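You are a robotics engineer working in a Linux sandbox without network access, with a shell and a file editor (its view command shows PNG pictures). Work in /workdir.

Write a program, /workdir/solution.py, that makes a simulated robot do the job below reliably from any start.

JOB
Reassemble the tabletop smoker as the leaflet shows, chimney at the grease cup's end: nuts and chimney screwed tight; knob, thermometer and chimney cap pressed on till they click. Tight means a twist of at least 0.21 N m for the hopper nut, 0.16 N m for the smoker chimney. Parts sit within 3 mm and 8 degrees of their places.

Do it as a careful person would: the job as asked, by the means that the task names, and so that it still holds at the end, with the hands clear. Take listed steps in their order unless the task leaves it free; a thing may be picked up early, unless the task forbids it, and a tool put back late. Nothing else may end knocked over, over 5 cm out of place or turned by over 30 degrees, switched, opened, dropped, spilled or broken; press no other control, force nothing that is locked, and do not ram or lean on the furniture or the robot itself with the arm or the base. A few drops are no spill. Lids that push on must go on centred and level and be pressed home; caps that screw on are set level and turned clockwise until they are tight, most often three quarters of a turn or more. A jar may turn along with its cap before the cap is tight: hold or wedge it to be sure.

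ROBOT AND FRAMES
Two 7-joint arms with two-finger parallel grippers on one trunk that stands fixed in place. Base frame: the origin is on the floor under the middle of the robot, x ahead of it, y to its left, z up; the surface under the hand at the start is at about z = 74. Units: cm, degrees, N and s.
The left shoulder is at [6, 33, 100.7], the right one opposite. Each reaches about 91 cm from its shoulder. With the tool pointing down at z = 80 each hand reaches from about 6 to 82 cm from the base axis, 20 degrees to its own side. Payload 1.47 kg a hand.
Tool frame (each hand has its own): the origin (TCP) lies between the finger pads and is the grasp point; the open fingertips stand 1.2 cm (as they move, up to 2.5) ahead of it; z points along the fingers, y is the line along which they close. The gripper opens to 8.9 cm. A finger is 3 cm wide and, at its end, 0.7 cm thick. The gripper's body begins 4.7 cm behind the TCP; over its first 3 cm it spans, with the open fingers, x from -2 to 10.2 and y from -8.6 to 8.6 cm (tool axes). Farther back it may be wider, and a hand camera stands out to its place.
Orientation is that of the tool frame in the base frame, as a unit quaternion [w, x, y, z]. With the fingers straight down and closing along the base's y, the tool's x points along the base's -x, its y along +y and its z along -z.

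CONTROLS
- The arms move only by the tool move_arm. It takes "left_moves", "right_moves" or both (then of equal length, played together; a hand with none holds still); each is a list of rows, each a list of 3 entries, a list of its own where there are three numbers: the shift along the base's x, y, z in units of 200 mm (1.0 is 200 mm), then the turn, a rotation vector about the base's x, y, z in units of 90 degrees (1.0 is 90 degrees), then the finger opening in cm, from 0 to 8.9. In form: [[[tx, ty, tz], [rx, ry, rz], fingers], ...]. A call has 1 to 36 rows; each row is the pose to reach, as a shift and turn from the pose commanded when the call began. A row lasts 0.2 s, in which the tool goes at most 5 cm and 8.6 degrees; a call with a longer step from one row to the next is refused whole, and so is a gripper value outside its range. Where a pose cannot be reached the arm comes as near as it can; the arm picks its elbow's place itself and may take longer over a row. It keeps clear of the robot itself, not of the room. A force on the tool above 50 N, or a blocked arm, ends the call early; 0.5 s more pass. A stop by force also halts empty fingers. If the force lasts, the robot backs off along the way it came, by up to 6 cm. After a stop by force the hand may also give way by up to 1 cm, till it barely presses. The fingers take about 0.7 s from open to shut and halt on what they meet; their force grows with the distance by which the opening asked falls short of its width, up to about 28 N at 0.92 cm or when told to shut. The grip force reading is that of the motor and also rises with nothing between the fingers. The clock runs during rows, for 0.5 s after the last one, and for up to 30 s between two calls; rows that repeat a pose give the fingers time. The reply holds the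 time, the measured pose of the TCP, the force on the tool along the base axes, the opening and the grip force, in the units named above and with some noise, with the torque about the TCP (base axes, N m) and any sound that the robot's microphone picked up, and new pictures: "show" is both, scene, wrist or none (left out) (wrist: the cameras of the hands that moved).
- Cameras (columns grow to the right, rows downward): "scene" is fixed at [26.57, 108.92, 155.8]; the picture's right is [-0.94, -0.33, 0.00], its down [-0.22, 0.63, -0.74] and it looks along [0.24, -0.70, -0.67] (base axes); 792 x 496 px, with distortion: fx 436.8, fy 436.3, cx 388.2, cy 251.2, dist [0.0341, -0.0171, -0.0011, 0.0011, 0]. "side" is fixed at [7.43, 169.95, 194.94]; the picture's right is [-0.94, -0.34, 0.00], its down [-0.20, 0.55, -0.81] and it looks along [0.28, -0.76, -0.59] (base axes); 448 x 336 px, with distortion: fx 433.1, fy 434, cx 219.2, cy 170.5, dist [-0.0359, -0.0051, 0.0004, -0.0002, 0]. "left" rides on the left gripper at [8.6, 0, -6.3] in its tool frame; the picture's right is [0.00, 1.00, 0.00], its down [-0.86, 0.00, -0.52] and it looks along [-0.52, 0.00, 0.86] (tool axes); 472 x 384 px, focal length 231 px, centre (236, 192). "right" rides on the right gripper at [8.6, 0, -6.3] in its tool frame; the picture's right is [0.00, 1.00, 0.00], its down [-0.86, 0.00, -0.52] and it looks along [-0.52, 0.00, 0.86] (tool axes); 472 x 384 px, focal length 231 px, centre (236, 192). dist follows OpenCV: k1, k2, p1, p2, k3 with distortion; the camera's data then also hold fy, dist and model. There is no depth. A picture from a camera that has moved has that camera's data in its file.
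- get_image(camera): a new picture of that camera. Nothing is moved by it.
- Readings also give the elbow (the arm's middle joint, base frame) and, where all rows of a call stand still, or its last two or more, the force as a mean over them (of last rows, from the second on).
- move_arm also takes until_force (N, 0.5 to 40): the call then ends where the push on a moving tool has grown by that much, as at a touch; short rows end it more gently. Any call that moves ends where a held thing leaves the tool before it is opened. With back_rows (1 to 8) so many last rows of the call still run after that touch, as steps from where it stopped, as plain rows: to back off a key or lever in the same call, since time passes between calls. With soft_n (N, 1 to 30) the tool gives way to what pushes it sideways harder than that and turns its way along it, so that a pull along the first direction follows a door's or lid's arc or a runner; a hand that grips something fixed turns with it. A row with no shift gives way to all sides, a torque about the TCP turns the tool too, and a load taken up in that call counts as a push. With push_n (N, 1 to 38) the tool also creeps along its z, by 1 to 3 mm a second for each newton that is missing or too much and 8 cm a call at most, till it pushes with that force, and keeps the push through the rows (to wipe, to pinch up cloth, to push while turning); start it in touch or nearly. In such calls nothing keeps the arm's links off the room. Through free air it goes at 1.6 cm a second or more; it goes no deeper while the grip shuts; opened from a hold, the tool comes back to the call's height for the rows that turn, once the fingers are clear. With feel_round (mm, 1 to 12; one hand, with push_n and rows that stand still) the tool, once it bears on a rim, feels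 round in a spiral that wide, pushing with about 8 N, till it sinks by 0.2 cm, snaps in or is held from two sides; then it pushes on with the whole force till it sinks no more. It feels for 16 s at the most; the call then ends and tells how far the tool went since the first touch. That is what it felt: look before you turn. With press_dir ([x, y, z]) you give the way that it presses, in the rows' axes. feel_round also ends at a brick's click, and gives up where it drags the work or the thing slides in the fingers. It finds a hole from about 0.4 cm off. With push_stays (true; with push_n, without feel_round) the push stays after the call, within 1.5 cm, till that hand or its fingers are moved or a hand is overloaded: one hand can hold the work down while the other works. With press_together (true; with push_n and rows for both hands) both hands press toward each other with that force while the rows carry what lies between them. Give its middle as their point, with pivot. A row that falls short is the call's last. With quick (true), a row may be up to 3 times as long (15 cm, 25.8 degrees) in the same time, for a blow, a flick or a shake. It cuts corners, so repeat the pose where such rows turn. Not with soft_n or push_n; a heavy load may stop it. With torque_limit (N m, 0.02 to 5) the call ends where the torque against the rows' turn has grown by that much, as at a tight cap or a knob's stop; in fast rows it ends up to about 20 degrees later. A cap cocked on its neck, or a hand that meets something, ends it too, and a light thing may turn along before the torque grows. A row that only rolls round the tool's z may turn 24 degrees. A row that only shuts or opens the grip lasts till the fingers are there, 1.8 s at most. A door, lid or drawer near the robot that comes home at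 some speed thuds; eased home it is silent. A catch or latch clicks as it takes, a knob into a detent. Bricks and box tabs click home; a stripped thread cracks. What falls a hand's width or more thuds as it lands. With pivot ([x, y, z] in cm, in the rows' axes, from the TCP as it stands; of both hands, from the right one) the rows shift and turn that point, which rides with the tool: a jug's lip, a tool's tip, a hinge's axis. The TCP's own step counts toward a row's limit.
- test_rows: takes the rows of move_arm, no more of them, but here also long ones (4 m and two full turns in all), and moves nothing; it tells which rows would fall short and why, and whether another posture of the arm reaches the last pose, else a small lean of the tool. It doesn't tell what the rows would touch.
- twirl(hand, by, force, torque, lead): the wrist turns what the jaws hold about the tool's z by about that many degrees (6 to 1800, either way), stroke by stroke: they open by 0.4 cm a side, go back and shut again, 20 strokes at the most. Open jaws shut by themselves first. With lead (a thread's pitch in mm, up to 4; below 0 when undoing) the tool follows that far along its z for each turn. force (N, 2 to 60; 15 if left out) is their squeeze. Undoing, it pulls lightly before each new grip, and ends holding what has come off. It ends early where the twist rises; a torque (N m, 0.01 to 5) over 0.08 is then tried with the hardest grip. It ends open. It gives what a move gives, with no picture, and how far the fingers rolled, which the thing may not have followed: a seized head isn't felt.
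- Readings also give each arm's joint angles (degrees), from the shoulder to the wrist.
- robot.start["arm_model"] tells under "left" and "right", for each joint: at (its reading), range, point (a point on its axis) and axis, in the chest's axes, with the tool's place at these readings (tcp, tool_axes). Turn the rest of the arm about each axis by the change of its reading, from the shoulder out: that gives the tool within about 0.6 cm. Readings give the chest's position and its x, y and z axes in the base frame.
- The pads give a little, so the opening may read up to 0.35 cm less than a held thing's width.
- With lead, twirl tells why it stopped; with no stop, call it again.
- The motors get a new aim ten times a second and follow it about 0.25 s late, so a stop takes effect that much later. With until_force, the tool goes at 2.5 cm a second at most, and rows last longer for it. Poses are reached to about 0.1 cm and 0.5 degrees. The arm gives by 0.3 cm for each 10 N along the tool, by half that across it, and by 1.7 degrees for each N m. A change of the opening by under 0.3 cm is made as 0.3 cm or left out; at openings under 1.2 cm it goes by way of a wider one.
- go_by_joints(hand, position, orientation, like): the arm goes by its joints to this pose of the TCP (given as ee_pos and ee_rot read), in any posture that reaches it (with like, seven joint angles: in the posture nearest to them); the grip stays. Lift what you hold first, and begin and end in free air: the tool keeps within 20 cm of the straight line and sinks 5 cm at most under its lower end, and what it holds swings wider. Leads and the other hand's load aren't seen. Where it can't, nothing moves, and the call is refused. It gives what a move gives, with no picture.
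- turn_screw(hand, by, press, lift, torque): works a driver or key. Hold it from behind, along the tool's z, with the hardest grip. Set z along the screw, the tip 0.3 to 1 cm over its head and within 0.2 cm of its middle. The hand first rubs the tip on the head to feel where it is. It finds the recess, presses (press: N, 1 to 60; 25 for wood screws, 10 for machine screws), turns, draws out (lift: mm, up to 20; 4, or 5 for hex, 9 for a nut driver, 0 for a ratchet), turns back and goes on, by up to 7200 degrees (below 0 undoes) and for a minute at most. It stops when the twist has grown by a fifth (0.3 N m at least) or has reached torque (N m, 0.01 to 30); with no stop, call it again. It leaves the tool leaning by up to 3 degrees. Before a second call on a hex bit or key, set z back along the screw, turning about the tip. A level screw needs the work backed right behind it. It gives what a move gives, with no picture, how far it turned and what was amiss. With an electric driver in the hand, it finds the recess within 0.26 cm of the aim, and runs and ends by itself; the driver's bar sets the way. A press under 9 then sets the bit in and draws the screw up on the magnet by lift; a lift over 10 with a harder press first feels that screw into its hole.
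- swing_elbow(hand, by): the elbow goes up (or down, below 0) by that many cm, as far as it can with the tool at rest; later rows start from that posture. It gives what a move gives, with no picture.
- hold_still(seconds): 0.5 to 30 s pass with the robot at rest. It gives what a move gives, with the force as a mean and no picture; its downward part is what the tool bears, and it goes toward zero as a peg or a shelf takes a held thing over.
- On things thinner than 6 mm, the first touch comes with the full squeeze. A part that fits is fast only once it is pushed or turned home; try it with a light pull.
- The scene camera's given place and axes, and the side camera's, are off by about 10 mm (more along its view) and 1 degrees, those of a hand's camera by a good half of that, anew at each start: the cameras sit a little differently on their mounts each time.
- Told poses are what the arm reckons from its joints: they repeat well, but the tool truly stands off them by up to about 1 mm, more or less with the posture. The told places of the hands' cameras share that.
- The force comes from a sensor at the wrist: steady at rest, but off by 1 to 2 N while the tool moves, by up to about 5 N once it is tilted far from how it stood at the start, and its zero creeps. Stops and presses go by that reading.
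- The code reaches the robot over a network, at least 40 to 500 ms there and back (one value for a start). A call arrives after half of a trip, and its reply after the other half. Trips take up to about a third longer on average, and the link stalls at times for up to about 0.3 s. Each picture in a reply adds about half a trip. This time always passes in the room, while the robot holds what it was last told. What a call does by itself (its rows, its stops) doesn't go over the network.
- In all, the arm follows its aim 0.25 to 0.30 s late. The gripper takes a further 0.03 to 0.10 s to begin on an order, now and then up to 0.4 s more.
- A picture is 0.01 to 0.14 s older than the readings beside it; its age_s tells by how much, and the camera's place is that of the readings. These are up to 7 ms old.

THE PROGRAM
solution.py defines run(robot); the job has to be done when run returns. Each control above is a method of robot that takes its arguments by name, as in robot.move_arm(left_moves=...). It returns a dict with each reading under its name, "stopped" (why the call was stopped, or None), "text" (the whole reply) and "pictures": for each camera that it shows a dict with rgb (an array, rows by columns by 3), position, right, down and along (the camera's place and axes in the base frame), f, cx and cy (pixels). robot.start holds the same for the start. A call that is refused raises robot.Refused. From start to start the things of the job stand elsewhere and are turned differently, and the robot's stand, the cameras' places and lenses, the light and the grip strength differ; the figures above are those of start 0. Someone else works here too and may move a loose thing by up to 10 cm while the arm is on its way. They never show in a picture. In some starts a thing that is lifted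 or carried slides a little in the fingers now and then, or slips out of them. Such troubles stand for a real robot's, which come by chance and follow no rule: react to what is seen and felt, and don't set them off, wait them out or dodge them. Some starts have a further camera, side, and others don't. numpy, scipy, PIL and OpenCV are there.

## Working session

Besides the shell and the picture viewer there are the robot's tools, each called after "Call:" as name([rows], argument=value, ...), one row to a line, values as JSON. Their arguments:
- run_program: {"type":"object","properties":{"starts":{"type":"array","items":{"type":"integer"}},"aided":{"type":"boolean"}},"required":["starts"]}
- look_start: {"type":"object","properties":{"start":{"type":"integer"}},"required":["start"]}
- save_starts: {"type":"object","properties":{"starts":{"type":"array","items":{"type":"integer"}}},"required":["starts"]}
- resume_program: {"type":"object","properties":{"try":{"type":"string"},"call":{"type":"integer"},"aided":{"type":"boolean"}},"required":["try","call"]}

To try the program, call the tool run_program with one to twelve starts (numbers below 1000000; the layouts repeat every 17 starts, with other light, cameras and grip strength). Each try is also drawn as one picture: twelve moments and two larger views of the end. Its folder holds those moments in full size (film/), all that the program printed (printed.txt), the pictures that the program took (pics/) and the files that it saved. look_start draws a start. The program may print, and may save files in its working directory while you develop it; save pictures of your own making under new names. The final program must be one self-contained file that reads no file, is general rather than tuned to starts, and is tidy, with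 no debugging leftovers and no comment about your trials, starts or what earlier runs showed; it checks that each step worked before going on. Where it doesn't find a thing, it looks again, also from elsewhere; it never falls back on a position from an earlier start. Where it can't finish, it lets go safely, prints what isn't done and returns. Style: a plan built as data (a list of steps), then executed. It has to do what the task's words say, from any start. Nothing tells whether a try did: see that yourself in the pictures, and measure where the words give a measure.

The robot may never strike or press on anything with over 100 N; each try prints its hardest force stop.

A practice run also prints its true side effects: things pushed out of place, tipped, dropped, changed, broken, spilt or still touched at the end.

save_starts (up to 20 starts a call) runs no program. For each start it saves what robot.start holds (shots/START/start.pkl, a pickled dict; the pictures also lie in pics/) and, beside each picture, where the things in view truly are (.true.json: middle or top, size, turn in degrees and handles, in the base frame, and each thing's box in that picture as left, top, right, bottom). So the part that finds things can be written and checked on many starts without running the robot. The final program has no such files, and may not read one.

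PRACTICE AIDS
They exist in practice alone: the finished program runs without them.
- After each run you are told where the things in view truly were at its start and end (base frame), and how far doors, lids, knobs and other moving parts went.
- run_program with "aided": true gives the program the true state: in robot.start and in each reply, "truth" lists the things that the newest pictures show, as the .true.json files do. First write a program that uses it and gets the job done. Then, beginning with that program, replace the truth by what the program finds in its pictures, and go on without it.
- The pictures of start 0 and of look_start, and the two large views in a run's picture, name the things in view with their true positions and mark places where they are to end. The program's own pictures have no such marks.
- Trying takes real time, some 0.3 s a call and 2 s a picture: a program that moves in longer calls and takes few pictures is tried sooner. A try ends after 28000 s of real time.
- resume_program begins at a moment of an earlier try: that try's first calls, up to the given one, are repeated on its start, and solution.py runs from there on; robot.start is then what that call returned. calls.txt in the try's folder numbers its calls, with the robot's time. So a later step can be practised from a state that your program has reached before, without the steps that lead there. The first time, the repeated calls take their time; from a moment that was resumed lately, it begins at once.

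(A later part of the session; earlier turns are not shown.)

```bash
cd /workdir && cat src/50_scene.py
```

```text
# ---------------------------------------------------------------- what lies where

WORKSPACE = (10, -85), (125, 95)
SEARCH_ORDER = (["smoker", "hood"],
                ["pan", "grate", "grate", "hopper", "cover", "guard", "baffle", "cradle", "stand"],
                ["leaflet"],
                ["nut", "nut", "motor", "fan", "knob", "cup", "pot", "plate", "cap", "thermometer", "chimney"],
                ["auger"])
FIXTURES = ("leaflet", "cradle", "stand")
ROOMY = ("guard", "cover", "baffle", "pan", "grate")
Guess = namedtuple("Guess", "score pose kind askew")


class Thing:
    def __init__(self, kind, pose):
        self.kind, self.solid, self.pose = kind, SOLIDS[kind], pose
        self.lost = self.fallen = self.askew = self.seated = self.slid = False
        self.shunned, self.views, self.bound_for, self.seatings = [], [], None, 0
        # While it is held: the arm, the kind of pinch, the tool's pose in the plain frame, the thing's own pose in
        # that frame, and how it appeared in the tool's frame when it was gripped.
        self.holder = self.pinch = self.grip = self.spin = self.seen = None

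    @property
    def hold(self):
        """The held thing's pose in the tool's frame."""
        return inverse(self.grip) @ self.spin

    @property
    def middle(self):
        return carry(self.pose, self.solid.middle)

    @property
    def plain_pose(self):
        """The pose without the spin about a round thing's axis, which makes no difference to a grip."""
        if self.kind == "auger":
            side = unit(np.cross(UP, self.pose[:3, 0]))
            return frame(self.pose[:3, 3], np.array([self.pose[:3, 0], side, np.cross(self.pose[:3, 0], side)]).T)
        if self.kind in ROUND:
            axis = self.pose[:3, 2]
            side = unit(np.cross(UP, axis) if 15 < tilt_of(self.pose) < 165 else np.cross(axis, [1, 0, 0]))
            return frame(self.pose[:3, 3], np.array([np.cross(side, axis), side, axis]).T)
        return self.pose

    @property
    def centred(self):
        """Whether it lies in the middle of its seat, for those parts whose seat leaves them room."""
        return self.kind not in ROOMY or length((self.pose - self.bound_for)[:2, 3]) < 0.13 + 0.07 * self.seatings

    def covers(self, point):
        return cv2.pointPolygonTest(footprint(self.solid, self.pose), tuple(map(float, point[:2])), False) > 0


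def resting_freedom(kind, pose, scale=1.0, askew=False):
    """How a thing at rest may differ from a pose; the auger may lean on its cradle and slip along its thread."""
    solid = SOLIDS[kind]
    shift, lever = scale * min(0.2 + solid.radius / 25, 0.7), pose[:3, 3] - carry(pose, solid.middle)
    angle = min(np.degrees(shift / solid.radius), 6)
    if kind == "auger":
        return np.c_[spread([shift] * 3, (0, 5 * scale, 3 * scale), turn([0, 0, yaw_of(pose)])),
                     np.kron([1, 200], pose[:3, 0]) * shift]
    if askew:
        return spread([shift] * 3, [1.3 * angle] * 3, lever=lever)
    return spread((shift, shift, 0), (0, 0, angle), lever=lever)


def between_ends(pose, views, blockers):
    """The auger's pose, screwed along its thread to where the pictures show the ends of its shaft."""
    shifts, window = np.arange(-3, 3, 0.02), np.r_[np.linspace(0.2, 1, 30), np.linspace(-1, -0.2, 30)]
    steps = np.zeros(len(shifts))
    for view, k in itertools.product(views, SIGNS):
        end, axis = carry(pose, [4.93 * k, 0, 0]), pose[:3, 0]
        sight = end - view.eye
        points = end - 0.3 * np.sign(k * axis @ sight) * unit(sight - axis * (axis @ sight)) + shifts[:, None] * axis
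        steel = colour_classes(sample(view.tones(), view.pixels(points)))[:, STEEL]
        seen = np.convolve(view.shows(points, blockers), np.ones(len(window)), "same") == len(window)
        steps += k * seen * np.convolve(steel, window[::-1], "same")
    return nudged(pose, np.kron([1, 200], pose[:3, 0]) * shifts[(steps - 0.5 * np.abs(shifts)).argmax()])


def pin_match(pose, views, blockers):
    """How well the pictures show the chimney's pin, which tells its ends apart."""
    pin, matches = np.linspace(7, 8.3, 8)[:, None] * UP, [np.zeros(2)]
    for view in views:
        hidden = SOLIDS["chimney"].hides(carry(inverse(pose), view.eye), pin, 0.7)
        steel = colour_classes(sample(view.tones(), view.pixels(carry(pose, pin))))[:, STEEL]
        matches.append(steel[view.shows(carry(pose, pin), blockers) & ~hidden])
    return np.concatenate(matches).mean()


def square_fan(pose, before):
    """A fan on its face looks the same in four ways; gives the one that is nearest to how it was before."""
    turns = [frame(2.78 * UP, turn([0, a, 0]) @ turn([0, 0, b])) @ at(z=-2.78) for a in range(0, 360, 90) for b in (0, 180)]
    corners = SOLIDS["fan"].vertices
    return min((pose @ way for way in turns), key=lambda way: length((carry(way, corners) - carry(before, corners))[corners[:, 2] < 1, :2]))


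class Relief:
    """The heights of things on a grid, as they are and widened by three margins."""
    CELL = 0.25
    EXACT, CLOSE, NEAR, FAR = range(4)

    def __init__(self, placed):
        self.size = (np.subtract(*WORKSPACE[::-1]) / self.CELL).astype(int)
        heights = np.full(self.size.prod(), TABLE, np.float32)
        for solid, pose in placed:
            points = carry(pose, solid.dust)
            points = points[np.argsort(points[:, 2])]
            cells = self.cells(points)
            heights[cells] = np.maximum(heights[cells], points[:, 2])
        discs = [cv2.getStructuringElement(cv2.MORPH_ELLIPSE, (n, n)) for n in (1, 5, 11, 23)]
        self.maps = [cv2.dilate(heights.reshape(self.size), disc).ravel() for disc in discs]

    def cells(self, points):
        i, j = (np.clip((points[..., k] - WORKSPACE[0][k]) / self.CELL, 0, self.size[k] - 1).astype(np.int32) for k in (0, 1))
        return i * self.size[1] + j

    def depths(self, tools, body):
        """For each margin and each pose, how deep the body's points lie under the heights."""
        result = [np.zeros((4, 0))]
        for k in range(0, len(tools), 200):
            some = tools[k:k + 200].astype(np.float32)
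            points = body @ some[:, :3, :3].transpose(0, 2, 1) + some[:, None, :3, 3]
            cells = self.cells(points)
            result.append([(heights[cells] - points[..., 2]).max(1) for heights in self.maps])
        return np.concatenate(result, 1)

    def forearm_depth(self, arm, tools):
        points = arm.forearm(tools)
        return (self.maps[self.FAR][self.cells(points)] + 6.5 - points[..., 2]).max(1)


def merit(guess):
    """A guess's score, less what its freedom to tilt or an unusual posture may have gained it by chance."""
    return guess.score - 0.04 * guess.askew - 0.02 * (guess.kind not in ("auger", "chimney") and tilt_of(guess.pose) > 30)


def likeness(kind, pose, views, blockers):
    """How far the colours in the pictures, and the pin of a lying chimney, bear out a pose."""
    pin = 0.7 + 0.45 * pin_match(pose, views, blockers) if kind == "chimney" and tilt_of(pose) > 60 else 1
    return float(pin * (0.3 + 0.7 * colour_match(SOLIDS[kind], pose, views, blockers)))


def polished(guess, judge):
    """Start the fit again from poses round about, for as long as that makes it better."""
    for _ in range(4 if guess.score < 0.6 else 0):
        steps = resting_freedom(guess.kind, guess.pose, 1, guess.askew).T
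        best = max((judge(nudged(guess.pose, k * step), guess.askew) for step in steps for k in (3, -3)), key=score_of)
        if best.score < guess.score + 0.02:
            break
        guess = best
    return guess


def chart_cell(kind):
    radius = SOLIDS[kind].radius
    return 0.3 if radius < 5.5 else 0.5 if radius < 12 else 0.9


def proposals(chart, kind, rests):
    """Poses at which a thing may rest on a chart's free cells: a list for each rank, from the likeliest down."""
    ranks = [[] for _ in range(RANKS)]
    for pattern, (rest, period) in itertools.product(PATTERNS[kind], rests):
        found = chart.candidates(pattern, rest, period, chart.free)
        for poses, (score, pose) in zip(ranks, found):
            ways = [pose, pose @ ALIKE[kind]] if kind in ALIKE and (period == 360 or kind == "auger") else [pose]
            poses += ways * (score > 0.4 * found[0][0])
    return ranks


class Hunt:
    """The search for a thing that has fallen or been moved. Only edges that no other thing accounts for speak for it."""

    def __init__(self, scene, thing, views):
        self.scene, self.thing, self.views, self.blockers = scene, thing, views, scene.blockers(thing)
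        self.relief, self.known = Relief(self.blockers), {}

    def is_new(self, view, pixels, tangents):
        """Which of these stretches of an outline do not run along another thing's."""
        if view not in self.known:
            each = [outline_in(view, other.solid, other.pose, self.scene.blockers(self.thing, other))
                    for other in self.scene.standing(self.thing)]
            self.known[view] = view.traces(*map(np.concatenate, zip(*each)))
        places, along = self.known[view]
        offsets = pixels[:, None] - places
        beside, ahead = (np.abs((offsets * way).sum(2)) for way in (along[:, ::-1] * [-1, 1], along))
        return ~((beside < 2) & (ahead < 4.5) & (np.abs(tangents @ along.T) > 0.9)).any(1)

    def evidence(self, pose, views):
        """How much of the thing's outline the pictures show at this pose, and how much of it they should."""
        solid, found, sought = self.thing.solid, 0.0, 0.15
        for view in views:
            points, along = outline_in(view, solid, pose, self.blockers)
            if len(points) > 4:
                misses, weights, _ = nearest_edges(*edge_profiles(view, points, along, pose[:3, 3], 1.5))
                pixels, tangents = view.traces(points, along)
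                _, spots, crowds = np.unique(np.round(pixels / 2.5) @ [1, 999], return_inverse=True, return_counts=True)
                girth = cv2.arcLength(cv2.convexHull(view.pixels(carry(pose, solid.vertices)).astype(np.float32)), True) / 2.5
                shares = self.is_new(view, pixels, tangents) / crowds[spots] / girth
                worth = 25 / length(view.eye - carry(pose, solid.middle))
                found += worth * shares @ (weights * np.exp(-0.5 * (misses / 0.7) ** 2))
                sought += worth * (shares.sum() + 0.15)
        return np.array([found, sought])

    def weigh(self, guess):
        """The guess, scored by all pictures that show it and by whether a thing can lie so."""
        solid, pose = self.thing.solid, guess.pose
        views = best_views(self.views, solid, pose, 6, self.blockers, 0.05)
        found, sought = self.evidence(pose, views)
        points = carry(pose, solid.dust[::5])
        above, clear = (points[:, 2] - self.relief.maps[k][self.relief.cells(points)] for k in (Relief.EXACT, Relief.CLOSE))
        sound = (1 - 0.6 * ramp((above < -0.5).mean(), 0.1, 0.35)) * (1 - 0.6 * ramp(clear.min(), 0.3, 1.5))
        twins = [other for other in self.scene.standing(self.thing) if other.kind == guess.kind]
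        sound *= all(length(carry(pose, solid.middle) - twin.middle) > 1.2 for twin in twins)
        return guess._replace(score=float(found / sought * sound * likeness(guess.kind, pose, views, self.blockers)))

    def judge(self, pose, askew=False):
        return self.weigh(self.scene.judge(self.thing.kind, pose, self.views, self.thing, askew))

    def right_way(self, guess):
        """The guess, or its like turned end for end where that explains more edges than chance would."""
        if guess.kind not in ALIKE:
            return guess
        views = best_views(self.views, self.thing.solid, guess.pose, 6, self.blockers, 0.05)

        def surplus(way):
            return self.evidence(way.pose, views) @ [likeness(way.kind, way.pose, views, self.blockers), -0.27]

        return max(self.weigh(guess), self.judge(guess.pose @ ALIKE[guess.kind], guess.askew), key=surplus)

    def on_top(self, rests, low, high):
        """Poses at which the thing may have come to lie on or against other things."""
        thing, chart = self.thing, Chart(self.views, low, high, chart_cell(self.thing.kind))
        heights = self.relief.maps[Relief.CLOSE if thing.solid.radius < 3.5 else Relief.NEAR]
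        support = heights[self.relief.cells(chart.places())] - TABLE
        steps, counts = np.unique(np.round(support / 0.7), return_counts=True)
        found = []
        for step in steps[np.argsort(-counts)[:9]]:
            where = (np.round(support / 0.7) == step) & chart.inside(self.scene.table)
            for rest, period in rests if where.any() else ():
                found += chart.candidates(thing.solid, at(z=np.median(support[where])) @ rest, period, where)[:3]
        return [pose for _, pose in sorted(found, key=score_of)[-24:]] + [thing.bound_for] * (thing.bound_for is not None)

    def tumbled(self):
        """Poses in which the thing may have settled on whatever lies under its last place."""
        thing, dice, count = self.thing, np.random.default_rng(0), 300
        body = (np.r_[thing.solid.surface_points(300)[0], thinned(200, thing.solid.vertices)[0]] - thing.solid.probes.mean(0)).T

        def heights(turns, places):
            points = (turns.as_matrix() @ body).transpose(0, 2, 1)
            return (self.relief.maps[Relief.CLOSE][self.relief.cells(points[..., :2] + places[:, None])] - points[..., 2]).max(1)

        turns = Rotation.from_rotvec(dice.laplace(0, 0.25, (count, 3))) * Rotation.from_matrix(thing.pose[:3, :3])
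        places = thing.middle[:2] + dice.laplace(0, 3.5, (count, 2))
        for size in np.geomspace(0.2, 0.015, 60):
            tips, shifts = dice.normal(0, (size, size, 0), (count, 3)), dice.normal(0, 5 * size, (count, 2))
            gain = heights(turns, places) - heights(Rotation.from_rotvec(tips) * turns, places + shifts)
            downhill = (gain > 0.4 * np.linalg.norm(shifts, axis=1))[:, None]
            turns, places = Rotation.from_rotvec(tips * downhill) * turns, places + shifts * downhill
        poses = [frame([*place, z], axes) @ frame(-thing.solid.probes.mean(0))
                 for place, z, axes in zip(places, heights(turns, places), turns.as_matrix())]
        views = best_views(self.views, thing.solid, thing.pose, 4, (), 0.15)
        return sorted(poses, key=lambda pose: colour_match(thing.solid, pose, views, self.blockers))[-24:]

    def best_of(self, poses, askew):
        guesses = sorted((self.judge(pose, askew) for pose in poses), key=merit, reverse=True)
        return [self.right_way(polished(self.right_way(guess), self.judge)) for guess in guesses[:4] if guess.score > 0.5 * guesses[0].score]

    def within(self, low, high):
        """The best guess within these bounds."""
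        kind = self.thing.kind
        rests, chart = RESTS[kind] + FALLEN.get(kind, []), self.scene.free_chart(self.views, low, high, chart_cell(kind), self.thing)
        found = [Guess(0.0, self.thing.pose, kind, False)] + self.best_of(sum(proposals(chart, kind, rests)[:18], []), False)
        if max(map(merit, found)) < 0.47:
            found += self.best_of(self.on_top(rests, low, high) + [guess.pose for guess in found[1:]], True)
        if max(map(merit, found)) < 0.42 and self.thing.solid.radius > 4.5:
            found += self.best_of(self.tumbled(), True)
        return max(found, key=merit)


class Scene:
    def __init__(self):
        self.things, self.table, self.level = [], None, TABLE

    def all(self, kind):
        return [thing for thing in self.things if thing.kind == kind]

    def standing(self, *but):
        return [thing for thing in self.things if thing not in but and not thing.holder and not thing.lost]

    def blockers(self, *but):
        return [(thing.solid, thing.pose) for thing in self.standing(*but)]

    def airspace(self):
        """The relief over which the hands travel; a lost thing may lie on top of anything."""
        headroom = max((np.ptp(thing.solid.vertices[:, 2]) + 1 for thing in self.things if thing.lost), default=0)
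        relief = Relief(self.blockers())
        relief.maps = [heights + np.float32(headroom) for heights in relief.maps]
        return relief

    def find_table(self, views):
        chart = Chart(views, *WORKSPACE, 0.5)
        wood = (chart.layer(TABLE)[WOOD] - chart.layer(TABLE)[BLUE] > 90).astype(np.uint8)
        wood = cv2.morphologyEx(wood, cv2.MORPH_OPEN, np.ones((5, 5)))
        _, labels, sizes, _ = cv2.connectedComponentsWithStats(wood)
        cells = np.argwhere((sizes[:, cv2.CC_STAT_AREA] > 150)[labels] & (wood > 0))
        self.table = cv2.boxPoints(cv2.minAreaRect((chart.low + chart.cell * cells).astype(np.float32)))

    def judge(self, kind, pose, views, but=None, askew=False):
        """Fit a thing near a pose, and tell how convincing that is."""
        solid, blockers = SOLIDS[kind], self.blockers(but)
        views = best_views(views, solid, pose, 3, blockers, 0.15 if askew else 0.4)
        if not views:
            return Guess(0.0, pose, kind, askew)
        for _ in range(2 if askew or kind in ("auger", "leaflet") else 1):
            pose, edges = fit(solid, pose, views, resting_freedom(kind, pose, 1, askew), blockers)
        return Guess(edges * likeness(kind, pose, views, blockers), pose, kind, askew)

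    def free_chart(self, views, low, high, cell, but=None):
        """A chart in which only the cells on the table that no thing stands on are free."""
        chart = Chart(views, low, high, cell)
        chart.free = cv2.dilate(chart.inside(self.table).astype(np.uint8), np.ones((3, 3))) > 0
        for thing in self.standing(but):
            if thing.kind != "cradle":
                chart.free &= ~chart.inside(footprint(thing.solid, thing.pose))
        return chart

    def search(self, kinds, views, low, high, but=None):
        """Look for things of these kinds where no other thing is; gives the best explanation, thing by thing."""
        charts, guesses = {cell: self.free_chart(views, low, high, cell, but) for cell in set(map(chart_cell, kinds))}, []
        for kind in sorted(set(kinds)):
            ranks = proposals(charts[chart_cell(kind)], kind, RESTS[kind])
            for count, poses in enumerate(ranks):
                if count < 10 or sum(guess.kind == kind and guess.score > 0.4 for guess in guesses) < kinds.count(kind):
                    guesses += [self.judge(kind, pose, views, but) for pose in poses]
        wanted, result = list(kinds), []
        taken = [thing for thing in self.standing(but) if thing.kind not in ("cradle", "stand")]
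        for guess in sorted(guesses, key=score_of, reverse=True):
            thing = Thing(guess.kind, guess.pose)
            if guess.kind in wanted and guess.score > 0.15 and not any(t.covers(thing.middle) or thing.covers(t.middle) for t in taken):
                wanted.remove(guess.kind)
                taken.append(thing)
                result.append(polished(guess, lambda pose, askew: self.judge(thing.kind, pose, views, but)))
        return result

    def in_seat(self, thing, views):
        """How convincingly the pictures show a part in the seat that it was bound for."""
        guess = self.judge(thing.kind, thing.bound_for, views, thing)
        found, wanted = (Thing(thing.kind, pose).plain_pose for pose in (guess.pose, thing.bound_for))
        LOG.note("CHECK", thing.kind, "%.2f" % guess.score, (found[:3, 3] - wanted[:3, 3]).round(2), turn_between(wanted, found).round(1))
        return guess._replace(score=guess.score * close_to(found, wanted, 0.45 if thing.kind != "auger" else 1.0, 6))

    def find_again(self, thing, views, low, high, least):
        """Look for a thing within these bounds; tells whether it was seen with at least this merit."""
        hunt = Hunt(self, thing, views)
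        in_seat = thing.bound_for is not None and self.in_seat(thing, views)
        best = hunt.within(low, high)
        LOG.note("FIND", thing.kind, round(best.score, 2), carry(best.pose, thing.solid.middle).round(1), round(tilt_of(best.pose)), best.askew)
        if in_seat and in_seat.score > 0.38 and hunt.weigh(in_seat).score > 0.85 * merit(best):
            best = in_seat
        elif merit(best) < least:
            return False
        thing.pose = square_fan(best.pose, thing.pose) if thing.kind == "fan" and tilt_of(best.pose) > 45 else best.pose
        thing.seated = best is in_seat and thing.centred
        thing.askew, thing.lost, thing.fallen, thing.views = best.askew, False, True, views
        return True

    def review(self, views, point, radius):
        """Look for the loose parts round a point that are no longer seen in their places."""
        for thing in self.standing():
            loose = not thing.seated and thing.kind not in FIXTURES + ("smoker",)
            if loose and length(thing.middle - point) < radius + thing.solid.radius:
                if self.judge(thing.kind, thing.pose, views, thing, thing.askew).score < 0.25:
                    reach = 8 + thing.solid.radius
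                    self.find_again(thing, views, thing.middle[:2] - reach, thing.middle[:2] + reach, 0.4)

    def refine(self, thing, views):
        """Fit a thing anew in pictures from close by; tells whether it is there."""
        kind, blockers, bounds = thing.kind, self.blockers(thing), (thing.middle[:2] - 9, thing.middle[:2] + 9)
        if thing.fallen:
            hunt = Hunt(self, thing, views)
            guess = polished(hunt.judge(thing.pose, thing.askew), hunt.judge)
            if merit(guess) < 0.47:
                guess = max(guess, hunt.within(*bounds), key=merit)
            if thing.views and close_to(Thing(kind, guess.pose).plain_pose, thing.plain_pose, 0.4, 8):
                hunt = Hunt(self, thing, views + best_views(thing.views, thing.solid, thing.pose, 3, blockers, 0.15))
            guess = hunt.right_way(guess)
            thing.askew = guess.askew
        else:
            guess = polished(self.judge(kind, thing.pose, views, thing, thing.askew),
                             lambda pose, askew: self.judge(kind, pose, views, thing, askew))
            others = self.search([kind], views, *bounds, thing) if thing.solid.radius < 5.5 and not thing.askew else []
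            if kind == "chimney" and tilt_of(thing.pose) > 60:
                others.append(self.judge(kind, guess.pose @ ALIKE[kind], views, thing))
            guess = max([guess] + [other._replace(score=other.score - 0.06) for other in others], key=score_of)
        if thing.solid.radius > 10 and close_to(guess.pose, thing.pose, 0.35, 1.5):
            views = views + best_views(thing.views, thing.solid, thing.pose, 3, blockers)
        freedom = np.c_[resting_freedom(kind, guess.pose, 0.5, thing.askew), spread((0, 0, 0.04))]
        pose, _ = fit(thing.solid, guess.pose, views, freedom, blockers, 0)
        if kind == "auger" and not thing.askew:
            pose = between_ends(pose, views, blockers)
        LOG.note("REFINE", kind, "score %.2f" % guess.score, "moved", (pose[:3, 3] - thing.pose[:3, 3]).round(2), "at", carry(pose, thing.solid.middle).round(2), "tilt %.0f" % tilt_of(pose))
        if guess.score > 0.3:
            thing.pose = square_fan(pose, thing.pose) if kind == "fan" and tilt_of(pose) > 45 else pose
        return guess.score > 0.3

    def refit_host(self, host, views, blockers):
        """Correct the pose of a part's host by what these pictures show of it."""
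        pose, edges = fit(host.solid, host.pose, views, spread((0.12, 0.12, 0.02), (0, 0, 0.3)), blockers, 6)
        LOG.note("HOST", host.kind, "edges %.2f" % edges, (pose - host.pose)[:3, 3].round(2))
        if edges > 0.38:
            host.pose = pose

    def survey(self, views):
        """Find all things afresh; tells whether the smoker and every part were seen well."""
        self.find_table(views)
        self.things, doubts = [], 0
        for kinds in SEARCH_ORDER:
            low, high = self.table.min(0) - 6, self.table.max(0) + 6
            if kinds == ["leaflet"]:
                low[0] = max([low[0]] + [smoker.pose[0, 3] for smoker in self.all("smoker")])
            found = self.search(kinds, views, low, high)
            LOG.note("FOUND", [(g.kind, round(g.score, 2)) for g in found])
            self.things += [Thing(guess.kind, guess.pose) for guess in found]
            doubts += sum(kind not in FIXTURES for kind in kinds)
            doubts -= sum(guess.kind not in FIXTURES and guess.score > 0.29 for guess in found)
        return not doubts

    def blind_spot(self, views, low, high, tried):
        """The place on the table, within the bounds, that the pictures show worst."""
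        chart, relief = Chart([], low, high, 3.0), Relief(self.blockers())
        places = chart.places().reshape(-1, 2)
        points = np.c_[places, relief.maps[Relief.EXACT][relief.cells(places)] + 0.5]
        shown = np.zeros(len(points))
        for view in views:
            shown += view.shows(points, self.blockers()) * unit(view.eye - points)[:, 2] ** 4
        for point in tried:
            shown += ramp(np.linalg.norm(points - point, axis=1), 12, 4)
        need = np.exp(-2 * shown).reshape(chart.size) * chart.inside(self.table) * (points[:, 2] < TABLE + 22).reshape(chart.size)
        return points[cv2.GaussianBlur(need, (0, 0), 1.7, borderType=cv2.BORDER_CONSTANT).argmax()]

    def adjust(self, views, arms):
        """Refine the cameras' mounts and the poses of all things together."""
        things = [thing for thing in self.things if thing.kind not in FIXTURES + ("auger",)]
        so_far = np.zeros(13 + 3 * len(things))
        for reach in (4, 3, 2, 1.5, 1.2):
            rows = []
            for view, (k, thing) in itertools.product(views, enumerate(things + [None])):
                if thing:
                    pose, found = thing.pose, solid_profiles([view], thing.solid, thing.pose, reach, self.blockers(thing))
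                else:
                    pose, found = view.tool, edge_profiles(view, *pad_edges(view), view.tool[:3, 3], reach)
                misses, weights, rates = nearest_edges(*found)
                whole, first = np.zeros((len(misses), len(so_far)), np.float32), 6 * arms.index(view.arm)
                whole[:, first:first + 6] = camera_rates(view, pose, rates)
                if thing:
                    whole[:, [13 + 3 * k, 14 + 3 * k, 12, 15 + 3 * k]] = rates[:, [0, 1, 2, 5]]
                rows.append((whole, misses, weights))
            step = robust_step(*map(np.concatenate, zip(*rows)), reach, so_far)
            so_far += step
            for k, arm in enumerate(arms):
                arm.mount = arm.mount @ nudged(np.eye(4), step[6 * k:6 * k + 6])
            for thing, (x, y, yaw) in zip(things, step[13:].reshape(-1, 3)):
                thing.pose = nudged(thing.pose, np.array([x, y, step[12], 0, 0, yaw]))
            self.level += step[12]
            for view in views:
                view.update()
```

```bash
cd /workdir && cat src/60_plan.py; cat dev/log.py
```

```text
# ---------------------------------------------------------------- room to move

def box_points(low, high, spacing):
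    """A grid of points on the faces of a box."""
    lines = [np.linspace(a, b, 1 + int(np.ceil((b - a) / spacing))) for a, b in zip(low, high)]
    points = np.stack(np.meshgrid(*lines), -1).reshape(-1, 3)
    return points[((points == low) | (points == high)).any(1)]


def sleeve_points(first, second, spacing):
    """Points on the skin between two rings."""
    steps = np.r_[0, np.cumsum(np.linalg.norm(np.roll(first, -1, 0) - first, axis=1))]
    marks = np.arange(0, steps[-1], spacing)
    ends = [np.stack([np.interp(marks, steps[:-1], values, period=steps[-1]) for values in ring.T], 1) for ring in (first, second)]
    return np.linspace(*ends, 1 + int(np.ceil(length(first[0] - second[0]) / spacing))).reshape(-1, 3)


def finger_points(gap):
    """Points on the outside of the fingers and their links, in the tool's frame."""
    tip, side = fingertip(gap), gap / 2
    knuckle = [0, 3.5, -9.1] + 5.6 * turn([-28 - np.degrees(np.arcsin((side - 0.894) / 5.5)), 0, 0]) @ UP
    half = np.concatenate([
        box_points((-1.5, side + 0.4, tip - 2), (1.5, side + 0.7, tip), 0.75),
        box_points((-1.6, side + 0.4, tip - 3.9), (1.6, side + 1.1, tip - 2), 1.1),
        np.linspace(*[box_points((-1.6, y, z), (1.6, y, z), 1.6) for y, z in ((side + 1.6, tip - 4), knuckle[1:])], 10).reshape(-1, 3)])
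    return np.r_[half, half * [1, -1, 1]].astype(np.float32)


# Points on the gripper's body, the plug at its back, the camera and the wrist.
BODY = np.concatenate([
    box_points((-1.6, -4.5, -4.7), (2.4, 4.5, -4.7), 1.4),
    sleeve_points(outline(-4.7, 5.2, 10.8, 1.5) + [0.45, 0, 0], outline(-10, 6.7, 10.7, 2.2) + [0.2, 0, 0], 1.2),
    sleeve_points(outline(-11, 6.9, 10.5, 2.5) + [0.15, 0, 0], outline(-15, 7.6, 9.4, 3.7), 1.4),
    sleeve_points(outline(-16.5, 7.8, 10.6, 3.8), outline(-23, 8.4, 10.6, 4.1), 2.2),
    box_points((-5.6, -1.8, -11.8), (-3.3, 1.8, -9.2), 1.3),
    box_points((-5.6, -1.8, -8.1), (-3.3, 1.8, -8.1), 0.4),
    np.linspace([3.9, 0, -11.4], [8, 0, -8.9], 12),
    carry(CAMERA, box_points((-1.4, -1.5, -3.2), (1.4, 1.5, -0.5), 1.0))]).astype(np.float32)
JITTER = [frame(radius * heading(137.5 * k)) for k, radius in enumerate(np.linspace(0.05, 0.4, 16))]


def hand_points(gap):
    return np.r_[finger_points(gap), BODY]


def withdrawn(tools):
    """The poses moved up, square to the line along which the fingers close, till the pads are off the part."""
    result, closing = tools.copy(), tools[..., :3, 1]
    result[..., :3, 3] += 2.5 * unit(UP - closing * closing[..., 2:])
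    return result


def effort(arm, tools, width, slack, rise, relief, own=None):
    """How hard it is to come down from `rise` to each pose, with the fingers wider by `slack`, and to close them to
    `width`; `own` is the relief of the part to be gripped."""
    tilts = np.degrees(np.arccos(np.clip(-tools[..., 2, 2], -1, 1)))
    cost = np.maximum(arm.strain(tools), arm.strain(tools + frame(rise * UP) - np.eye(4)))
    cost += tilts / 20 + 0.25 * (tilts > 6) + 0.3 * arm.parked
    within, tip = np.isfinite(cost), fingertip(width)
    tools = tools[within]
    pad, points = box_points((-1.5, width / 2 + 0.1, tip), (1.5, width / 2 + 0.6, tip), 0.5), hand_points(width + slack)
    rear = points[:, 2] < tip - 4
    fingers = relief.depths(tools, np.r_[points[~rear], pad, pad * [1, -1, 1]].astype(np.float32))
    body = relief.depths(tools, points[rear])
    free = (np.maximum(fingers, body)[Relief.EXACT] < -0.1) & (relief.forearm_depth(arm, tools) < 0)
    if own:
        entries = np.where(np.abs(tools[:, 2:3, 1:2]) > 0.33, withdrawn(tools), tools)
        free[free] = np.maximum(own.depths(entries[free], points), own.depths(tools[free], points[rear]))[Relief.EXACT] < 0
    risk, tight = np.zeros(len(tools)), free & (body[Relief.CLOSE] > -0.1)
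    for shift in JITTER:
        risk[tight] += (relief.depths(shift @ tools[tight], points[rear])[Relief.EXACT] > 0) / len(JITTER)
        tight &= risk < 0.5
    cost[within] += np.where(free & (risk < 0.5), 3 * ramp(fingers[Relief.CLOSE], -0.2, 0.3) + ramp(fingers[Relief.NEAR], -0.2, 0.5)
                             + 3 * ramp(body[Relief.NEAR], -1.5, 0.5) + 2 * (body[Relief.CLOSE] > -0.1) + 30 * risk, np.inf)
    return cost


def cleared(arm, path, body, relief):
    """The poses, raised till these points of the hand and its load pass over everything on the table."""
    apart = np.abs(np.subtract.outer(*[np.arange(len(path))] * 2))
    from_ends = np.linalg.norm(path[:, None, :2, 3] - path[[0, -1], :2, 3], axis=2).min(1)
    floor = TABLE + np.minimum(from_ends, 2.5 if arm.load else 11) - (path[:, 2, :3] @ body.T).min(1)
    for _ in range(3):
        depths = np.maximum(relief.depths(path, body)[Relief.FAR] + 1.5, relief.forearm_depth(arm, path) + 1)
        needs = (path[:, 2, 3] + depths - 2.5 * np.maximum(apart - 1, 0)).max(1)
        path[:, 2, 3] = np.max([path[:, 2, 3], needs, floor], 0)
        path = np.array([arm.within_reach(pose) for pose in path])
    return path


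def bowed(arm, goal, bow, step, angle):
    """Poses from the hand's to the goal that stand off the straight line by `bow` along the middle of the way."""
    far = length(goal[:3, 3] - arm.pose[:3, 3]) + 0.01
    path = np.array([arm.pose] + [pose for pose, _ in arm.between([goal], step * far / (far + 2.5 * length(bow)), angle)])
    path[:, :3, 3] += np.interp(np.linspace(0, 1, len(path)), [0, 0.3, 0.7, 1], [0, 1, 1, 0])[:, None] * bow
    return path


def hazard(arm, path, relief, table):
    """How much harm a fall of the load would do along a path: more from high up, onto other things or near the edge."""
    points = np.array([carry(tool @ arm.load.hold, arm.load.solid.probes) for tool in path])
    margins = np.array([cv2.pointPolygonTest(table, tuple(middle[:2].tolist()), True) for middle in points.mean(1)])
    harm = 0.15 + ramp(points[..., 2].min(1) - TABLE, 4, 15) + 2 * ramp(margins, 9, 3)
    harm += 0.7 * (relief.maps[Relief.NEAR][relief.cells(points)] > TABLE + 0.5).mean(1) + 0.2 * np.minimum(arm.strain(path), 25)
    return np.linalg.norm(np.diff(path[:, :3, 3], axis=0), axis=1) @ (harm[1:] + harm[:-1]) / 2


def flight(arm, goal, opening, scene, step, angle):
    """Poses that lead the hand over everything on the table, as near above the goal as there is room.
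    A load is carried low and round things rather than over them."""
    body, bows, relief = np.r_[hand_points(arm.gap), hand_points(opening)], [0 * UP], scene.airspace()
    if arm.load:
        body = np.r_[body, carry(arm.load.hold, arm.load.solid.surface_points(400)[0]).astype(np.float32)]
        if length((goal - arm.pose)[:2, 3]) > 8:
            bows += [far * heading(way) for far in (7, 15, 26) for way in range(0, 360, 45)]
    paths = [cleared(arm, bowed(arm, goal, bow, step, angle), body, relief) for bow in bows]
    path = min(paths, key=lambda path: len(paths) > 1 and hazard(arm, np.r_[[arm.pose], path, [goal]], relief, scene.table))
    return [path[0]] * 2 * int(path[0][2, 3] > arm.pose[2, 3] + 1) + list(path[1:])


def camera_at(x, y, z, roll, pitch):
    """The tool pose that puts the camera there; with a pitch it looks toward the bearing `roll`."""
    return frame([x, y, z], tool_axes(roll, pitch - CAMERA_PITCH) @ CAMERA[:3, :3]) @ inverse(CAMERA)


def viewpoint(arms, relief, point, views):
    """An arm and a pose from which its camera looks down at a point, from another side than in these views."""
    aims = np.array(list(itertools.product(range(0, 360, 20), (0, 12, 24, 36, 48), (26, 32, 40))))
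    eyes = np.array([point + distance * turn([0, 0, roll]) @ turn([0, -pitch, 0]) @ UP for roll, pitch, distance in aims])
    tools = np.array([camera_at(*eye, roll, pitch) for eye, (roll, pitch, _) in zip(eyes, aims)])
    costs = np.array([effort(arm, tools, WIDE, 0, 0, relief) + 2 * arm.parked for arm in arms]) + (aims[:, 1] + aims[:, 2]) / 8
    costs += sum(6 * ramp(np.linalg.norm(eyes - view.eye, axis=1), 12, 0) for view in views)
    k, n = np.unravel_index(costs.argmin(), costs.shape)
    return arms[k], tools[n] if np.isfinite(costs[k, n]) else None


# ---------------------------------------------------------------- grips

Pinch = namedtuple("Pinch", "width centre tools costs")
Move = namedtuple("Move", "cost arm pinch grip opening goal")
PITCHES = [0] + [k * angle for angle in (8, 14, 20, 25, 30, 35, 40, 46, 52, 58) for k in SIGNS]
ALL_ROUND, ALONG_X, ALONG_Y = tuple(range(0, 360, 20)), (90, 270), (0, 180)
HOVER, OPEN_BY, LET_GO_BY, SQUEEZE = 6.0, 1.6, 0.7, 1.3


def pinch(width, low, high, yaws=ALL_ROUND, x=0.0, leans=(0,), rest=UPRIGHT, cost=0.0, tilt_cost=0.0):
    """Tool poses in a part's frame whose pads hold the stretch from low to high; at yaw 0 they close along y."""
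    pad = box_points((-1.5, 0, fingertip(width) - 3.5), (1.5, 0, fingertip(width)), 0.1)
    tools, costs = [], []
    for pitch in PITCHES:
        points = pad @ tool_axes(0, pitch).T
        height = low - points[:, 2].min()
        tool = frame([-points[points[:, 2] + height < high, 0].mean(), 0, height], tool_axes(0, pitch))
        for yaw, lean in itertools.product(yaws, leans):
            leaning = frame((high - width / 2) * UP, turn([lean, 0, 0])) @ at(z=width / 2 - high)
            tools.append(inverse(rest) @ at(x, yaw=yaw) @ leaning @ tool)
            costs.append(cost + tilt_cost * np.hypot(pitch, lean))
    return Pinch(width, carry(inverse(rest), [x, 0, (low + high) / 2]), np.array(tools), np.array(costs))


GRIPS = {
    "knob": [pinch(2.95, 0.35, 1.8)],
    "fan": [pinch(2.0, 3.2, 5.6, ALONG_Y), pinch(5.55, 3.2, 5.6, ALONG_X, cost=1.5)],
    "motor": [pinch(4.0, 2.15, 4.3, ALONG_X), pinch(3.8, 2.3, 4.5, ALONG_Y, cost=0.5)],
    "auger": [pinch(2.48, low, 1.25, ALONG_Y, x, cost=abs(x) / 3 + low + 0.7) for x in (0, -1.1, 1.1, -2.2, 2.2) for low in (-0.7, -0.3)],
    "hopper": [pinch(0.28, 6.7, 9.1, ALONG_X, x) for x in (5.35, -5.35)],
    "nut": [pinch(2.9, 0.3, 1.45)],
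    "guard": [pinch(0.39, 0.65, 2.4, ALONG_X), pinch(3.2, 0.65, 2.4, ALONG_Y, cost=2)],
    "cover": [pinch(2.33, 1.15, 2.9)],
    "cup": [pinch(4.35, 3.0, 4.8)],
    "pot": [pinch(5.58, 1.6, 3.6)],
    "plate": [pinch(1.0, 2.3, 3.9)],
    "baffle": [pinch(0.39, 5.1, 6.25, ALONG_Y), pinch(4.0, 5.1, 6.25, ALONG_X, cost=2)],
    "pan": [pinch(0.39, 0.55, 1.8, ALONG_Y), pinch(6.0, 0.55, 1.8, ALONG_X, cost=2)],
    "grate": [pinch(0.39, 0.7, 2.4, ALONG_X), pinch(3.4, 0.7, 2.4, ALONG_Y, cost=2)],
    "hood": [pinch(1.36, 8.4, 10.66, ALONG_Y, leans=PITCHES, tilt_cost=0.18)],
    "thermometer": [pinch(4.2, 2.7, 3.7)],
    "chimney": [pinch(3.6, 4.0, 6.5)],
    "cap": [pinch(1.97, 1.3, 2.36)],
}
# The flanks by which a fallen part can be held at any angle: their distance, the stretch of height that they span,
# the ways of closing on them, half their breadth, and how far they lie off the part's middle.
Flanks = namedtuple("Flanks", "width low high yaws breadth aside", defaults=(ALL_ROUND, 0.0, (0, 0)))
FLANKS = {
    "knob": [Flanks(2.95, 0.1, 1.5)],
    "fan": [Flanks(5.55, 0.6, 5.0, ALONG_X, 0.8)],
    "motor": [Flanks(4.62, 0.1, 1.7, ALONG_X, 2.0), Flanks(5.02, 0.1, 1.7, ALONG_Y, 1.8)],
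    "nut": [Flanks(2.9, 0.4, 1.4)],
    "guard": [Flanks(7.45, 0.0, 0.3, ALONG_Y, 1.2)],
    "cup": [Flanks(4.35, 0.5, 4.5)],
    "pot": [Flanks(5.58, 0.3, 3.4)],
    "plate": [Flanks(4.86, 0.0, 0.32)],
    "baffle": [Flanks(4.0, 5.1, 6.2, ALONG_X, 0.1)] + [Flanks(0.2, 0.4, 4.0, ALONG_Y, 5.5, (0, k * 4.86)) for k in SIGNS],
    "hopper": [Flanks(0.28, 7.3, 9.0, yaws, 2.5, k * np.array(aside)) for yaws, aside in ((ALONG_X, (5.35, 0)), (ALONG_Y, (0, 4.35))) for k in SIGNS],
    "thermometer": [Flanks(4.2, 2.8, 3.6), Flanks(0.5, 0.1, 2.3)],
    "chimney": [Flanks(3.6, 1.0, 6.3)],
    "cap": [Flanks(5.22, 0.0, 0.12), Flanks(1.97, 1.4, 2.3)],
}


def swivel(flanks, pose, step):
    """Tool poses, every `step` degrees about the closing axis, that come from above to the flanks of a part."""
    width, low, high, yaws, breadth, aside = flanks
    centre = np.array([*aside, (low + high) / 2])
    turns = np.array([at(*centre, yaw) for yaw in (range(0, 360, 2 * step) if yaws is ALL_ROUND else yaws)])
    marks = np.mgrid[-breadth:breadth + 0.01:0.2, 0:1, low:high + 0.01:0.1].reshape(3, -1).T - centre * UP
    tips = np.array([[x, 0, z] for x in np.arange(-2.3, 2.4, 0.575) for z in np.r_[-4:-1.5, -1.2:1.3:0.4, 0.2]])
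    shifts = np.array([frame(tip - fingertip(width) * UP) for tip in tips])
    tools, costs = [], []
    for pitch in range(-180, 180, step):
        spots = marks @ tool_axes(0, pitch) - tips[:, None]
        held = ((np.abs(spots[..., 0]) < 1.35) & (spots[..., 2] < -0.2) & (spots[..., 2] > -3.4)).sum(1)
        share = np.minimum(held / min(len(marks), 20 + 50 * breadth), 1)
        firsts, firm = turns @ frame([0, 0, 0], tool_axes(0, pitch)), share > 0.4
        firsts = firsts[((pose @ firsts)[:, 2, 2] < -0.4) & (np.abs((pose @ firsts)[:, 2, 1]) < 0.33)]
        tools.append((firsts[:, None] @ shifts[firm]).reshape(-1, 4, 4))
        costs.append(np.tile(4 * (1 - share[firm]) + np.linalg.norm(tips[firm], axis=1) / 4, len(firsts)))
    return Pinch(width, centre, np.concatenate(tools), np.concatenate(costs))


class Router:
    """Chooses the arm and the grip for a part, and a place on the table to change them."""

    def __init__(self, scene, arms, thing):
        self.scene, self.arms, self.thing = scene, arms, thing
        self.relief, self.lying = Relief(scene.blockers(thing)), tilt_of(thing.plain_pose) > 70
        self.hands, self.slacks, self.taking = [], [], []
        if thing.holder:
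            self.add(thing.holder, thing.pinch._replace(tools=thing.grip[None], costs=np.zeros(1)), [0.0], [OPEN_BY])
        else:
            self.own = Relief([(thing.solid, thing.pose)])
        for arm, grips in itertools.product(arms, GRIPS[thing.kind]):
            self.add(arm, grips, *self.reaching(arm, grips))
        for step, count, needed in ((10, np.inf, self.lying), (2, 60, True)):
            if needed and not thing.holder and (min(self.taking) > 8 or step == 10):
                for arm, flanks in itertools.product(arms, FLANKS.get(thing.kind, [])):
                    grips = swivel(flanks, thing.plain_pose, step)
                    costs, slacks = self.reaching(arm, grips)
                    best = np.argsort(costs + grips.costs)[:min(count, np.isfinite(costs).sum())]
                    self.add(arm, grips._replace(tools=grips.tools[best], costs=grips.costs[best]), costs[best], slacks[best])
        self.taking = np.array(self.taking)
        self.columns = [(arm, grips, tool) for arm, grips in self.hands for tool in grips.tools]
        self.costs = np.concatenate([grips.costs for _, grips in self.hands])

    def add(self, arm, grips, costs, slacks):
        """Each arm and grip is a column, with the cost of getting the part into the hand that way."""
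        self.hands.append((arm, grips))
        self.taking += list(costs)
        self.slacks += list(slacks)

    def reaching(self, arm, grips):
        """What it costs to take the part with each of these grips, and how much wider the fingers open for it."""
        if self.thing.holder:
            return np.full(len(grips.tools), np.inf), np.full(len(grips.tools), OPEN_BY)
        tools = self.thing.plain_pose @ grips.tools
        wide, narrow = (effort(arm, tools, grips.width, slack, 1, self.relief, self.own) for slack in (OPEN_BY, LET_GO_BY))
        costs = np.minimum(wide, narrow + 2) * (1 + min(len(self.thing.shunned), 2))
        for failed in self.thing.shunned:
            costs += 4 * ramp(np.linalg.norm((grips.tools - failed)[:, :3] * [3, 3, 3, 1], axis=(1, 2)), 3, 0)
        return costs, np.where(wide < narrow + 2, OPEN_BY, LET_GO_BY)

    def efforts(self, poses, slack, rise):
        """One row for each pose of the part, one column for each arm and grip."""
        return np.concatenate([effort(arm, np.array(poses)[:, None] @ grips.tools, grips.width, slack, rise, self.relief)
                               for arm, grips in self.hands], 1)

    def cheapest(self, costs, goals):
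        row, column = np.unravel_index(costs.argmin(), costs.shape)
        return self.move(costs[row, column], column, goals[row])

    def move(self, cost, column, goal):
        arm, grips, tool = self.columns[column]
        return Move(cost, arm, grips, tool, grips.width + self.slacks[column], goal)

    def room(self, level):
        """For each cell the distance to the table's edge, or to anything that stands above this level."""
        free = (self.relief.maps[Relief.EXACT] <= level).reshape(self.relief.size).astype(np.uint8)
        corners = (self.scene.table - WORKSPACE[0]) / Relief.CELL
        free &= cv2.fillPoly(np.zeros_like(free), [corners[:, ::-1].astype(np.int32)], 1)
        return cv2.distanceTransform(free, cv2.DIST_L2, 5) * Relief.CELL

    def spots(self, rest):
        """Free places on the table for the part, in this way of resting."""
        room = self.room(TABLE)[::8, ::8] - np.linalg.norm(carry(rest, self.thing.solid.vertices)[:, :2], axis=1).max()
        cells = np.argwhere(room > min(1.5, room.max() - 0.1))
        places = WORKSPACE[0] + 8 * Relief.CELL * cells
        reach = np.array([np.linalg.norm(places - arm.shoulder[:2], axis=1) for arm in self.arms])
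        order = np.argsort(np.abs(reach - 48).min(0) / 4 + reach.max(0) / 6 - np.minimum(room[tuple(cells.T)], 7))
        chosen = []
        for place in places[order]:
            if len(chosen) < 14 and all(length(place - other) > 7 for other in chosen):
                chosen.append(place)
        return np.array([at(*place, self.scene.level, yaw) @ rest for place in chosen
                         for yaw in range(0, 360, 20 if self.thing.kind != "hood" else 30)])

    def distances(self, spots):
        return np.linalg.norm(spots[:, :2, 3] - self.thing.pose[:2, 3], axis=1) / 40

    def righting(self):
        """The move that puts a fallen part on a free spot: upright, or else on its side, or else as it is."""
        solid, taking, options = self.thing.solid, self.taking + self.costs, []
        pitches = np.arange(-60, 61, 10)
        puts = np.array([frame([0, 0, 0], tool_axes(0, pitch)) for pitch in pitches])
        columns = np.flatnonzero(np.isfinite(taking))
        if not len(columns):
            return Move(np.inf, *[None] * 5)
        poses = puts[:, None] @ np.linalg.inv([self.columns[k][2] for k in columns])
        lowest = np.array([(some[:, 2, :3] @ solid.vertices.T).min(1) + some[:, 2, 3] for some in poses])
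        room = np.array([(puts[:, 2, :3] @ hand_points(grips.width).T).min(1) for _, grips in self.hands])
        room = np.repeat(room, [len(grips.tools) for _, grips in self.hands], 0)[columns].T - lowest
        tilts = np.degrees(np.arccos(np.clip(poses[..., 2, 2], -1, 1)))
        steady = tilts < 0.75 * tipping_angle(solid)
        side = min([89] + [tilt_of(rest) + 8 for rest, _ in FALLEN.get(self.thing.kind, [])])
        halfway = np.minimum(12 + np.abs(tilts - side) / 2 + 99 * (tilts > side + 16), 30 + np.abs(tilts - tilt_of(self.thing.pose)))
        costs = taking[columns] + np.where(steady, 2 * (tilts > 3) + tilts / 10, halfway)
        costs += np.where(room > -0.6, 2 * ramp(room, 0.6, 0.2) + 8 * ramp(room, 0.2, -0.6) + np.abs(pitches[:, None]) / 20, np.inf)
        for k, n in zip(*np.unravel_index(np.argsort(costs, None)[:12], costs.shape)):
            arm, grips, tool = self.columns[columns[n]]
            rest = resting(solid, at(yaw=180 - bearing(poses[k, n, :3, 2])) @ poses[k, n])
            spots = self.spots(shifted(rest, max(0.25 - room[k, n], 0) * UP))
            total = costs[k, n] + self.distances(spots) + effort(arm, spots @ tool, grips.width, OPEN_BY, HOVER, self.relief)
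            if not steady[k, n]:
                again = np.array([frame(spot[:3, 3] * [1, 1, 0] + (TABLE + 4) * UP, tool_axes(bearing(spot[:3, 2]), -50)) for spot in spots])
                total += np.min([effort(other, again, grips.width, OPEN_BY, HOVER, self.relief) for other in self.arms], 0)
            options.append(self.move(total.min(), columns[n], spots[total.argmin()]))
        return min(options, key=score_of)

    def aside(self):
        """The move that puts the part on a free spot within easy reach."""
        if self.lying:
            return self.righting()
        spots = self.spots(RESTS[self.thing.kind][0][0])
        return self.cheapest(self.taking + self.efforts(spots, OPEN_BY, HOVER), spots)

    def route(self, goals, rise):
        """The move to one of the goals, or else to a spot on the table from which they are reached."""
        if self.lying:
            return self.righting()
        taking, putting = self.taking, self.efforts(goals, LET_GO_BY, rise) + self.costs
        move = self.cheapest(taking + putting, goals)
        if move.cost > 6:
            spots = self.spots(RESTS[self.thing.kind][0][0])
            there = self.efforts(spots, OPEN_BY, HOVER)
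            onward = (there + putting.min(0)).min(1)
            move = min(move, self.cheapest(taking + there + (onward + self.distances(spots) + 4)[:, None], spots), key=score_of)
        return min(move, self.righting(), key=score_of) if move.cost > 14 and tilt_of(self.thing.plain_pose) > 20 else move

    def sweep(self):
        """The cost, the arm, the first pose and the shift of shut fingertips that push the part out of a tight place."""
        thing, options = self.thing, [(np.inf, None, None, None)]
        blades = pinch(0, 0.4, 1.2, ALONG_X + ALONG_Y, leans=(0, 18, -18)).tools
        points, floor = carry(thing.pose, thing.solid.dust[::7]), carry(thing.pose, thing.solid.vertices)[:, 2].min()
        room = self.room(floor + 0.8).ravel()
        for arm, yaw, far, behind in itertools.product(self.arms, range(0, 360, 15), (5, 10), (2.1, 3.5)):
            way = heading(yaw)
            rooms = room[self.relief.cells(points + np.linspace(0, far, 11)[:, None, None] * way)]
            if (rooms == 0).mean(1).max() <= (rooms[0] == 0).mean() + 0.01 and rooms[-1].min() > rooms[0].min() + 1:
                tools = at(*(thing.middle + way * (((points - thing.middle) @ way).min() - behind))[:2], floor, yaw) @ blades
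                shifts = [share * (far + behind - 1) * way for share in (0.33, 0.67, 1)]
                costs = np.max([effort(arm, tools, 0, 0, HOVER, self.relief, self.own)]
                               + [effort(arm, frame(shift) @ tools, 0, 0, HOVER, self.relief) for shift in shifts], 0)
                options.append((costs.min() + far / 5 - 1.5 * min(rooms[-1].min(), 6), arm, tools[costs.argmin()], shifts[-1]))
        return min(options, key=score_of)

    def poke(self):
        """The arm and the pose in which shut fingertips touch the middle of the part's top."""
        top = self.thing.solid.vertices[:, 2].max()
        tools = self.thing.plain_pose @ pinch(0, top, top + 0.15).tools
        costs = np.array([effort(arm, tools, 0, 0, HOVER, self.relief) for arm in self.arms])
        if np.isinf(costs.min()):
            raise Trouble(f"no arm can press on the {self.thing.kind}")
        k, n = np.unravel_index(costs.argmin(), costs.shape)
        return self.arms[k], tools[n]

    def stroke(self):
        """The arm, the pose from which it turns the part clockwise, and the angle for which it has room."""
        grips, options = GRIPS[self.thing.kind][0], []
        turns = np.array([at(*self.thing.pose[:3, 3], yaw=-angle) for angle in range(0, 360, 10)])
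        tools = turns[:, None] @ grips.tools[::len(ALL_ROUND)]
        for arm in self.arms:
            worst = costs = effort(arm, tools, grips.width, LET_GO_BY, 3, self.relief)
            for count in range(1, 19):
                worst = np.maximum(worst, np.roll(costs, -count, 0))
                if count > 3:
                    best = np.unravel_index(worst.argmin(), worst.shape)
                    options.append((worst[best] + 40 / (count - 1), arm, tools[best], 10 * (count - 1)))
        cost, *choice = min(options, key=score_of)
        if np.isinf(cost):
            raise Trouble(f"no arm can turn the {self.thing.kind}")
        return choice


# ---- development only
import pickle as _pk, time as _time, sys as _sys
class _Log:
    def __init__(s,r):
        s._r=r; s.start=r.start; s.Refused=r.Refused; s._f=open('log.pkl','wb'); s._t=open('log.txt','w'); s._n=0; s._dump('start',{},r.start); s._t0=_time.time()
    def _dump(s,name,k,d):
        e=dict(d); e['pictures']={c:{**p,'rgb':cv2.imencode('.png',p['rgb'])[1]} for c,p in d.get('pictures',{}).items() if s._n<0}
        _pk.dump((name,k,e),s._f); s._f.flush()
    def note(s,*a):
        s._t.write('# '+' '.join(str(x) for x in a)+'\n'); s._t.flush()
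        if a[0]=='TROUBLE' and not isinstance(a[1],Trouble):
            import traceback; s._t.write('# CRASH '+traceback.format_exc()[-1500:]); print('CRASH',traceback.format_exc()[-600:])
    def keep(s,name,job,thing=None,views=(),host=None):
        T=job.scene.things
        _pk.dump(('keep',name,dict(n=s._n,things=[(t.kind,t.pose,t.seated) for t in T],thing=T.index(thing) if thing in T else None,host=T.index(host) if host in T else None,hold=thing.hold if thing is not None and thing.grip is not None else None,flags=[(t.lost,t.askew,t.holder and t.holder.side) for t in T],
          table=job.scene.table,level=job.scene.level,arms={a.side:(a.mount,a.wood) for a in job.arms},views=[(v.arm.side,v.tool,v.gap,v.told,v.focal,v.centre,cv2.imencode('.png',v.rgb)[1]) for v in views])),s._f); s._f.flush()
    def __getattr__(s,name):
        def call(**k):
            s._n+=1
            try: d=getattr(s._r,name)(**k)
            except s.Refused as e:
                s._t.write(f'{s._n} {name} REFUSED {e}\n'); _pk.dump((name,k,str(e)),s._f); raise
            s._dump(name,k,d)
            h=k.get('hand') or k.get('camera') or ('left' if 'left_moves' in k else 'right' if 'right_moves' in k else '')
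            o='right' if h=='left' else 'left' if h else 'zzz'
            txt=' | '.join(l.replace(h+'_','') for l in d['text'].split('\n') if not l.startswith((o+'_',o+' joints','chest',h+' joints',h+'_elbow',h+'_ee_rot')))
            kk={a:(len(b) if a.endswith('moves') else b) for a,b in k.items()}
            s._t.write(f'{s._n} [{_time.time()-s._t0:.0f}] {name} {kk} {txt}\n'); s._t.flush()
            return d
        return call
_persist=Job.persist
def _p(self,action):
    try: _persist(self,action)
    except Trouble as t:
        print('GAVE UP',t); LOG.note('GAVEUP',t); self.free_hands()
    except Exception:
        import traceback
        print('CRASH',traceback.format_exc()[-900:]); LOG.note('CRASH',traceback.format_exc()[-900:]); self.free_hands()
Job.persist=_p
ATTEMPTS=4
_run=run
def run(robot):
    global LOG
    LOG=_Log(robot); c=_time.process_time()
    np.set_printoptions(suppress=True,linewidth=200)
    try: _run(LOG)
    finally: print('real %.0f cpu %.0f'%(_time.time()-LOG._t0,_time.process_time()-c))
```

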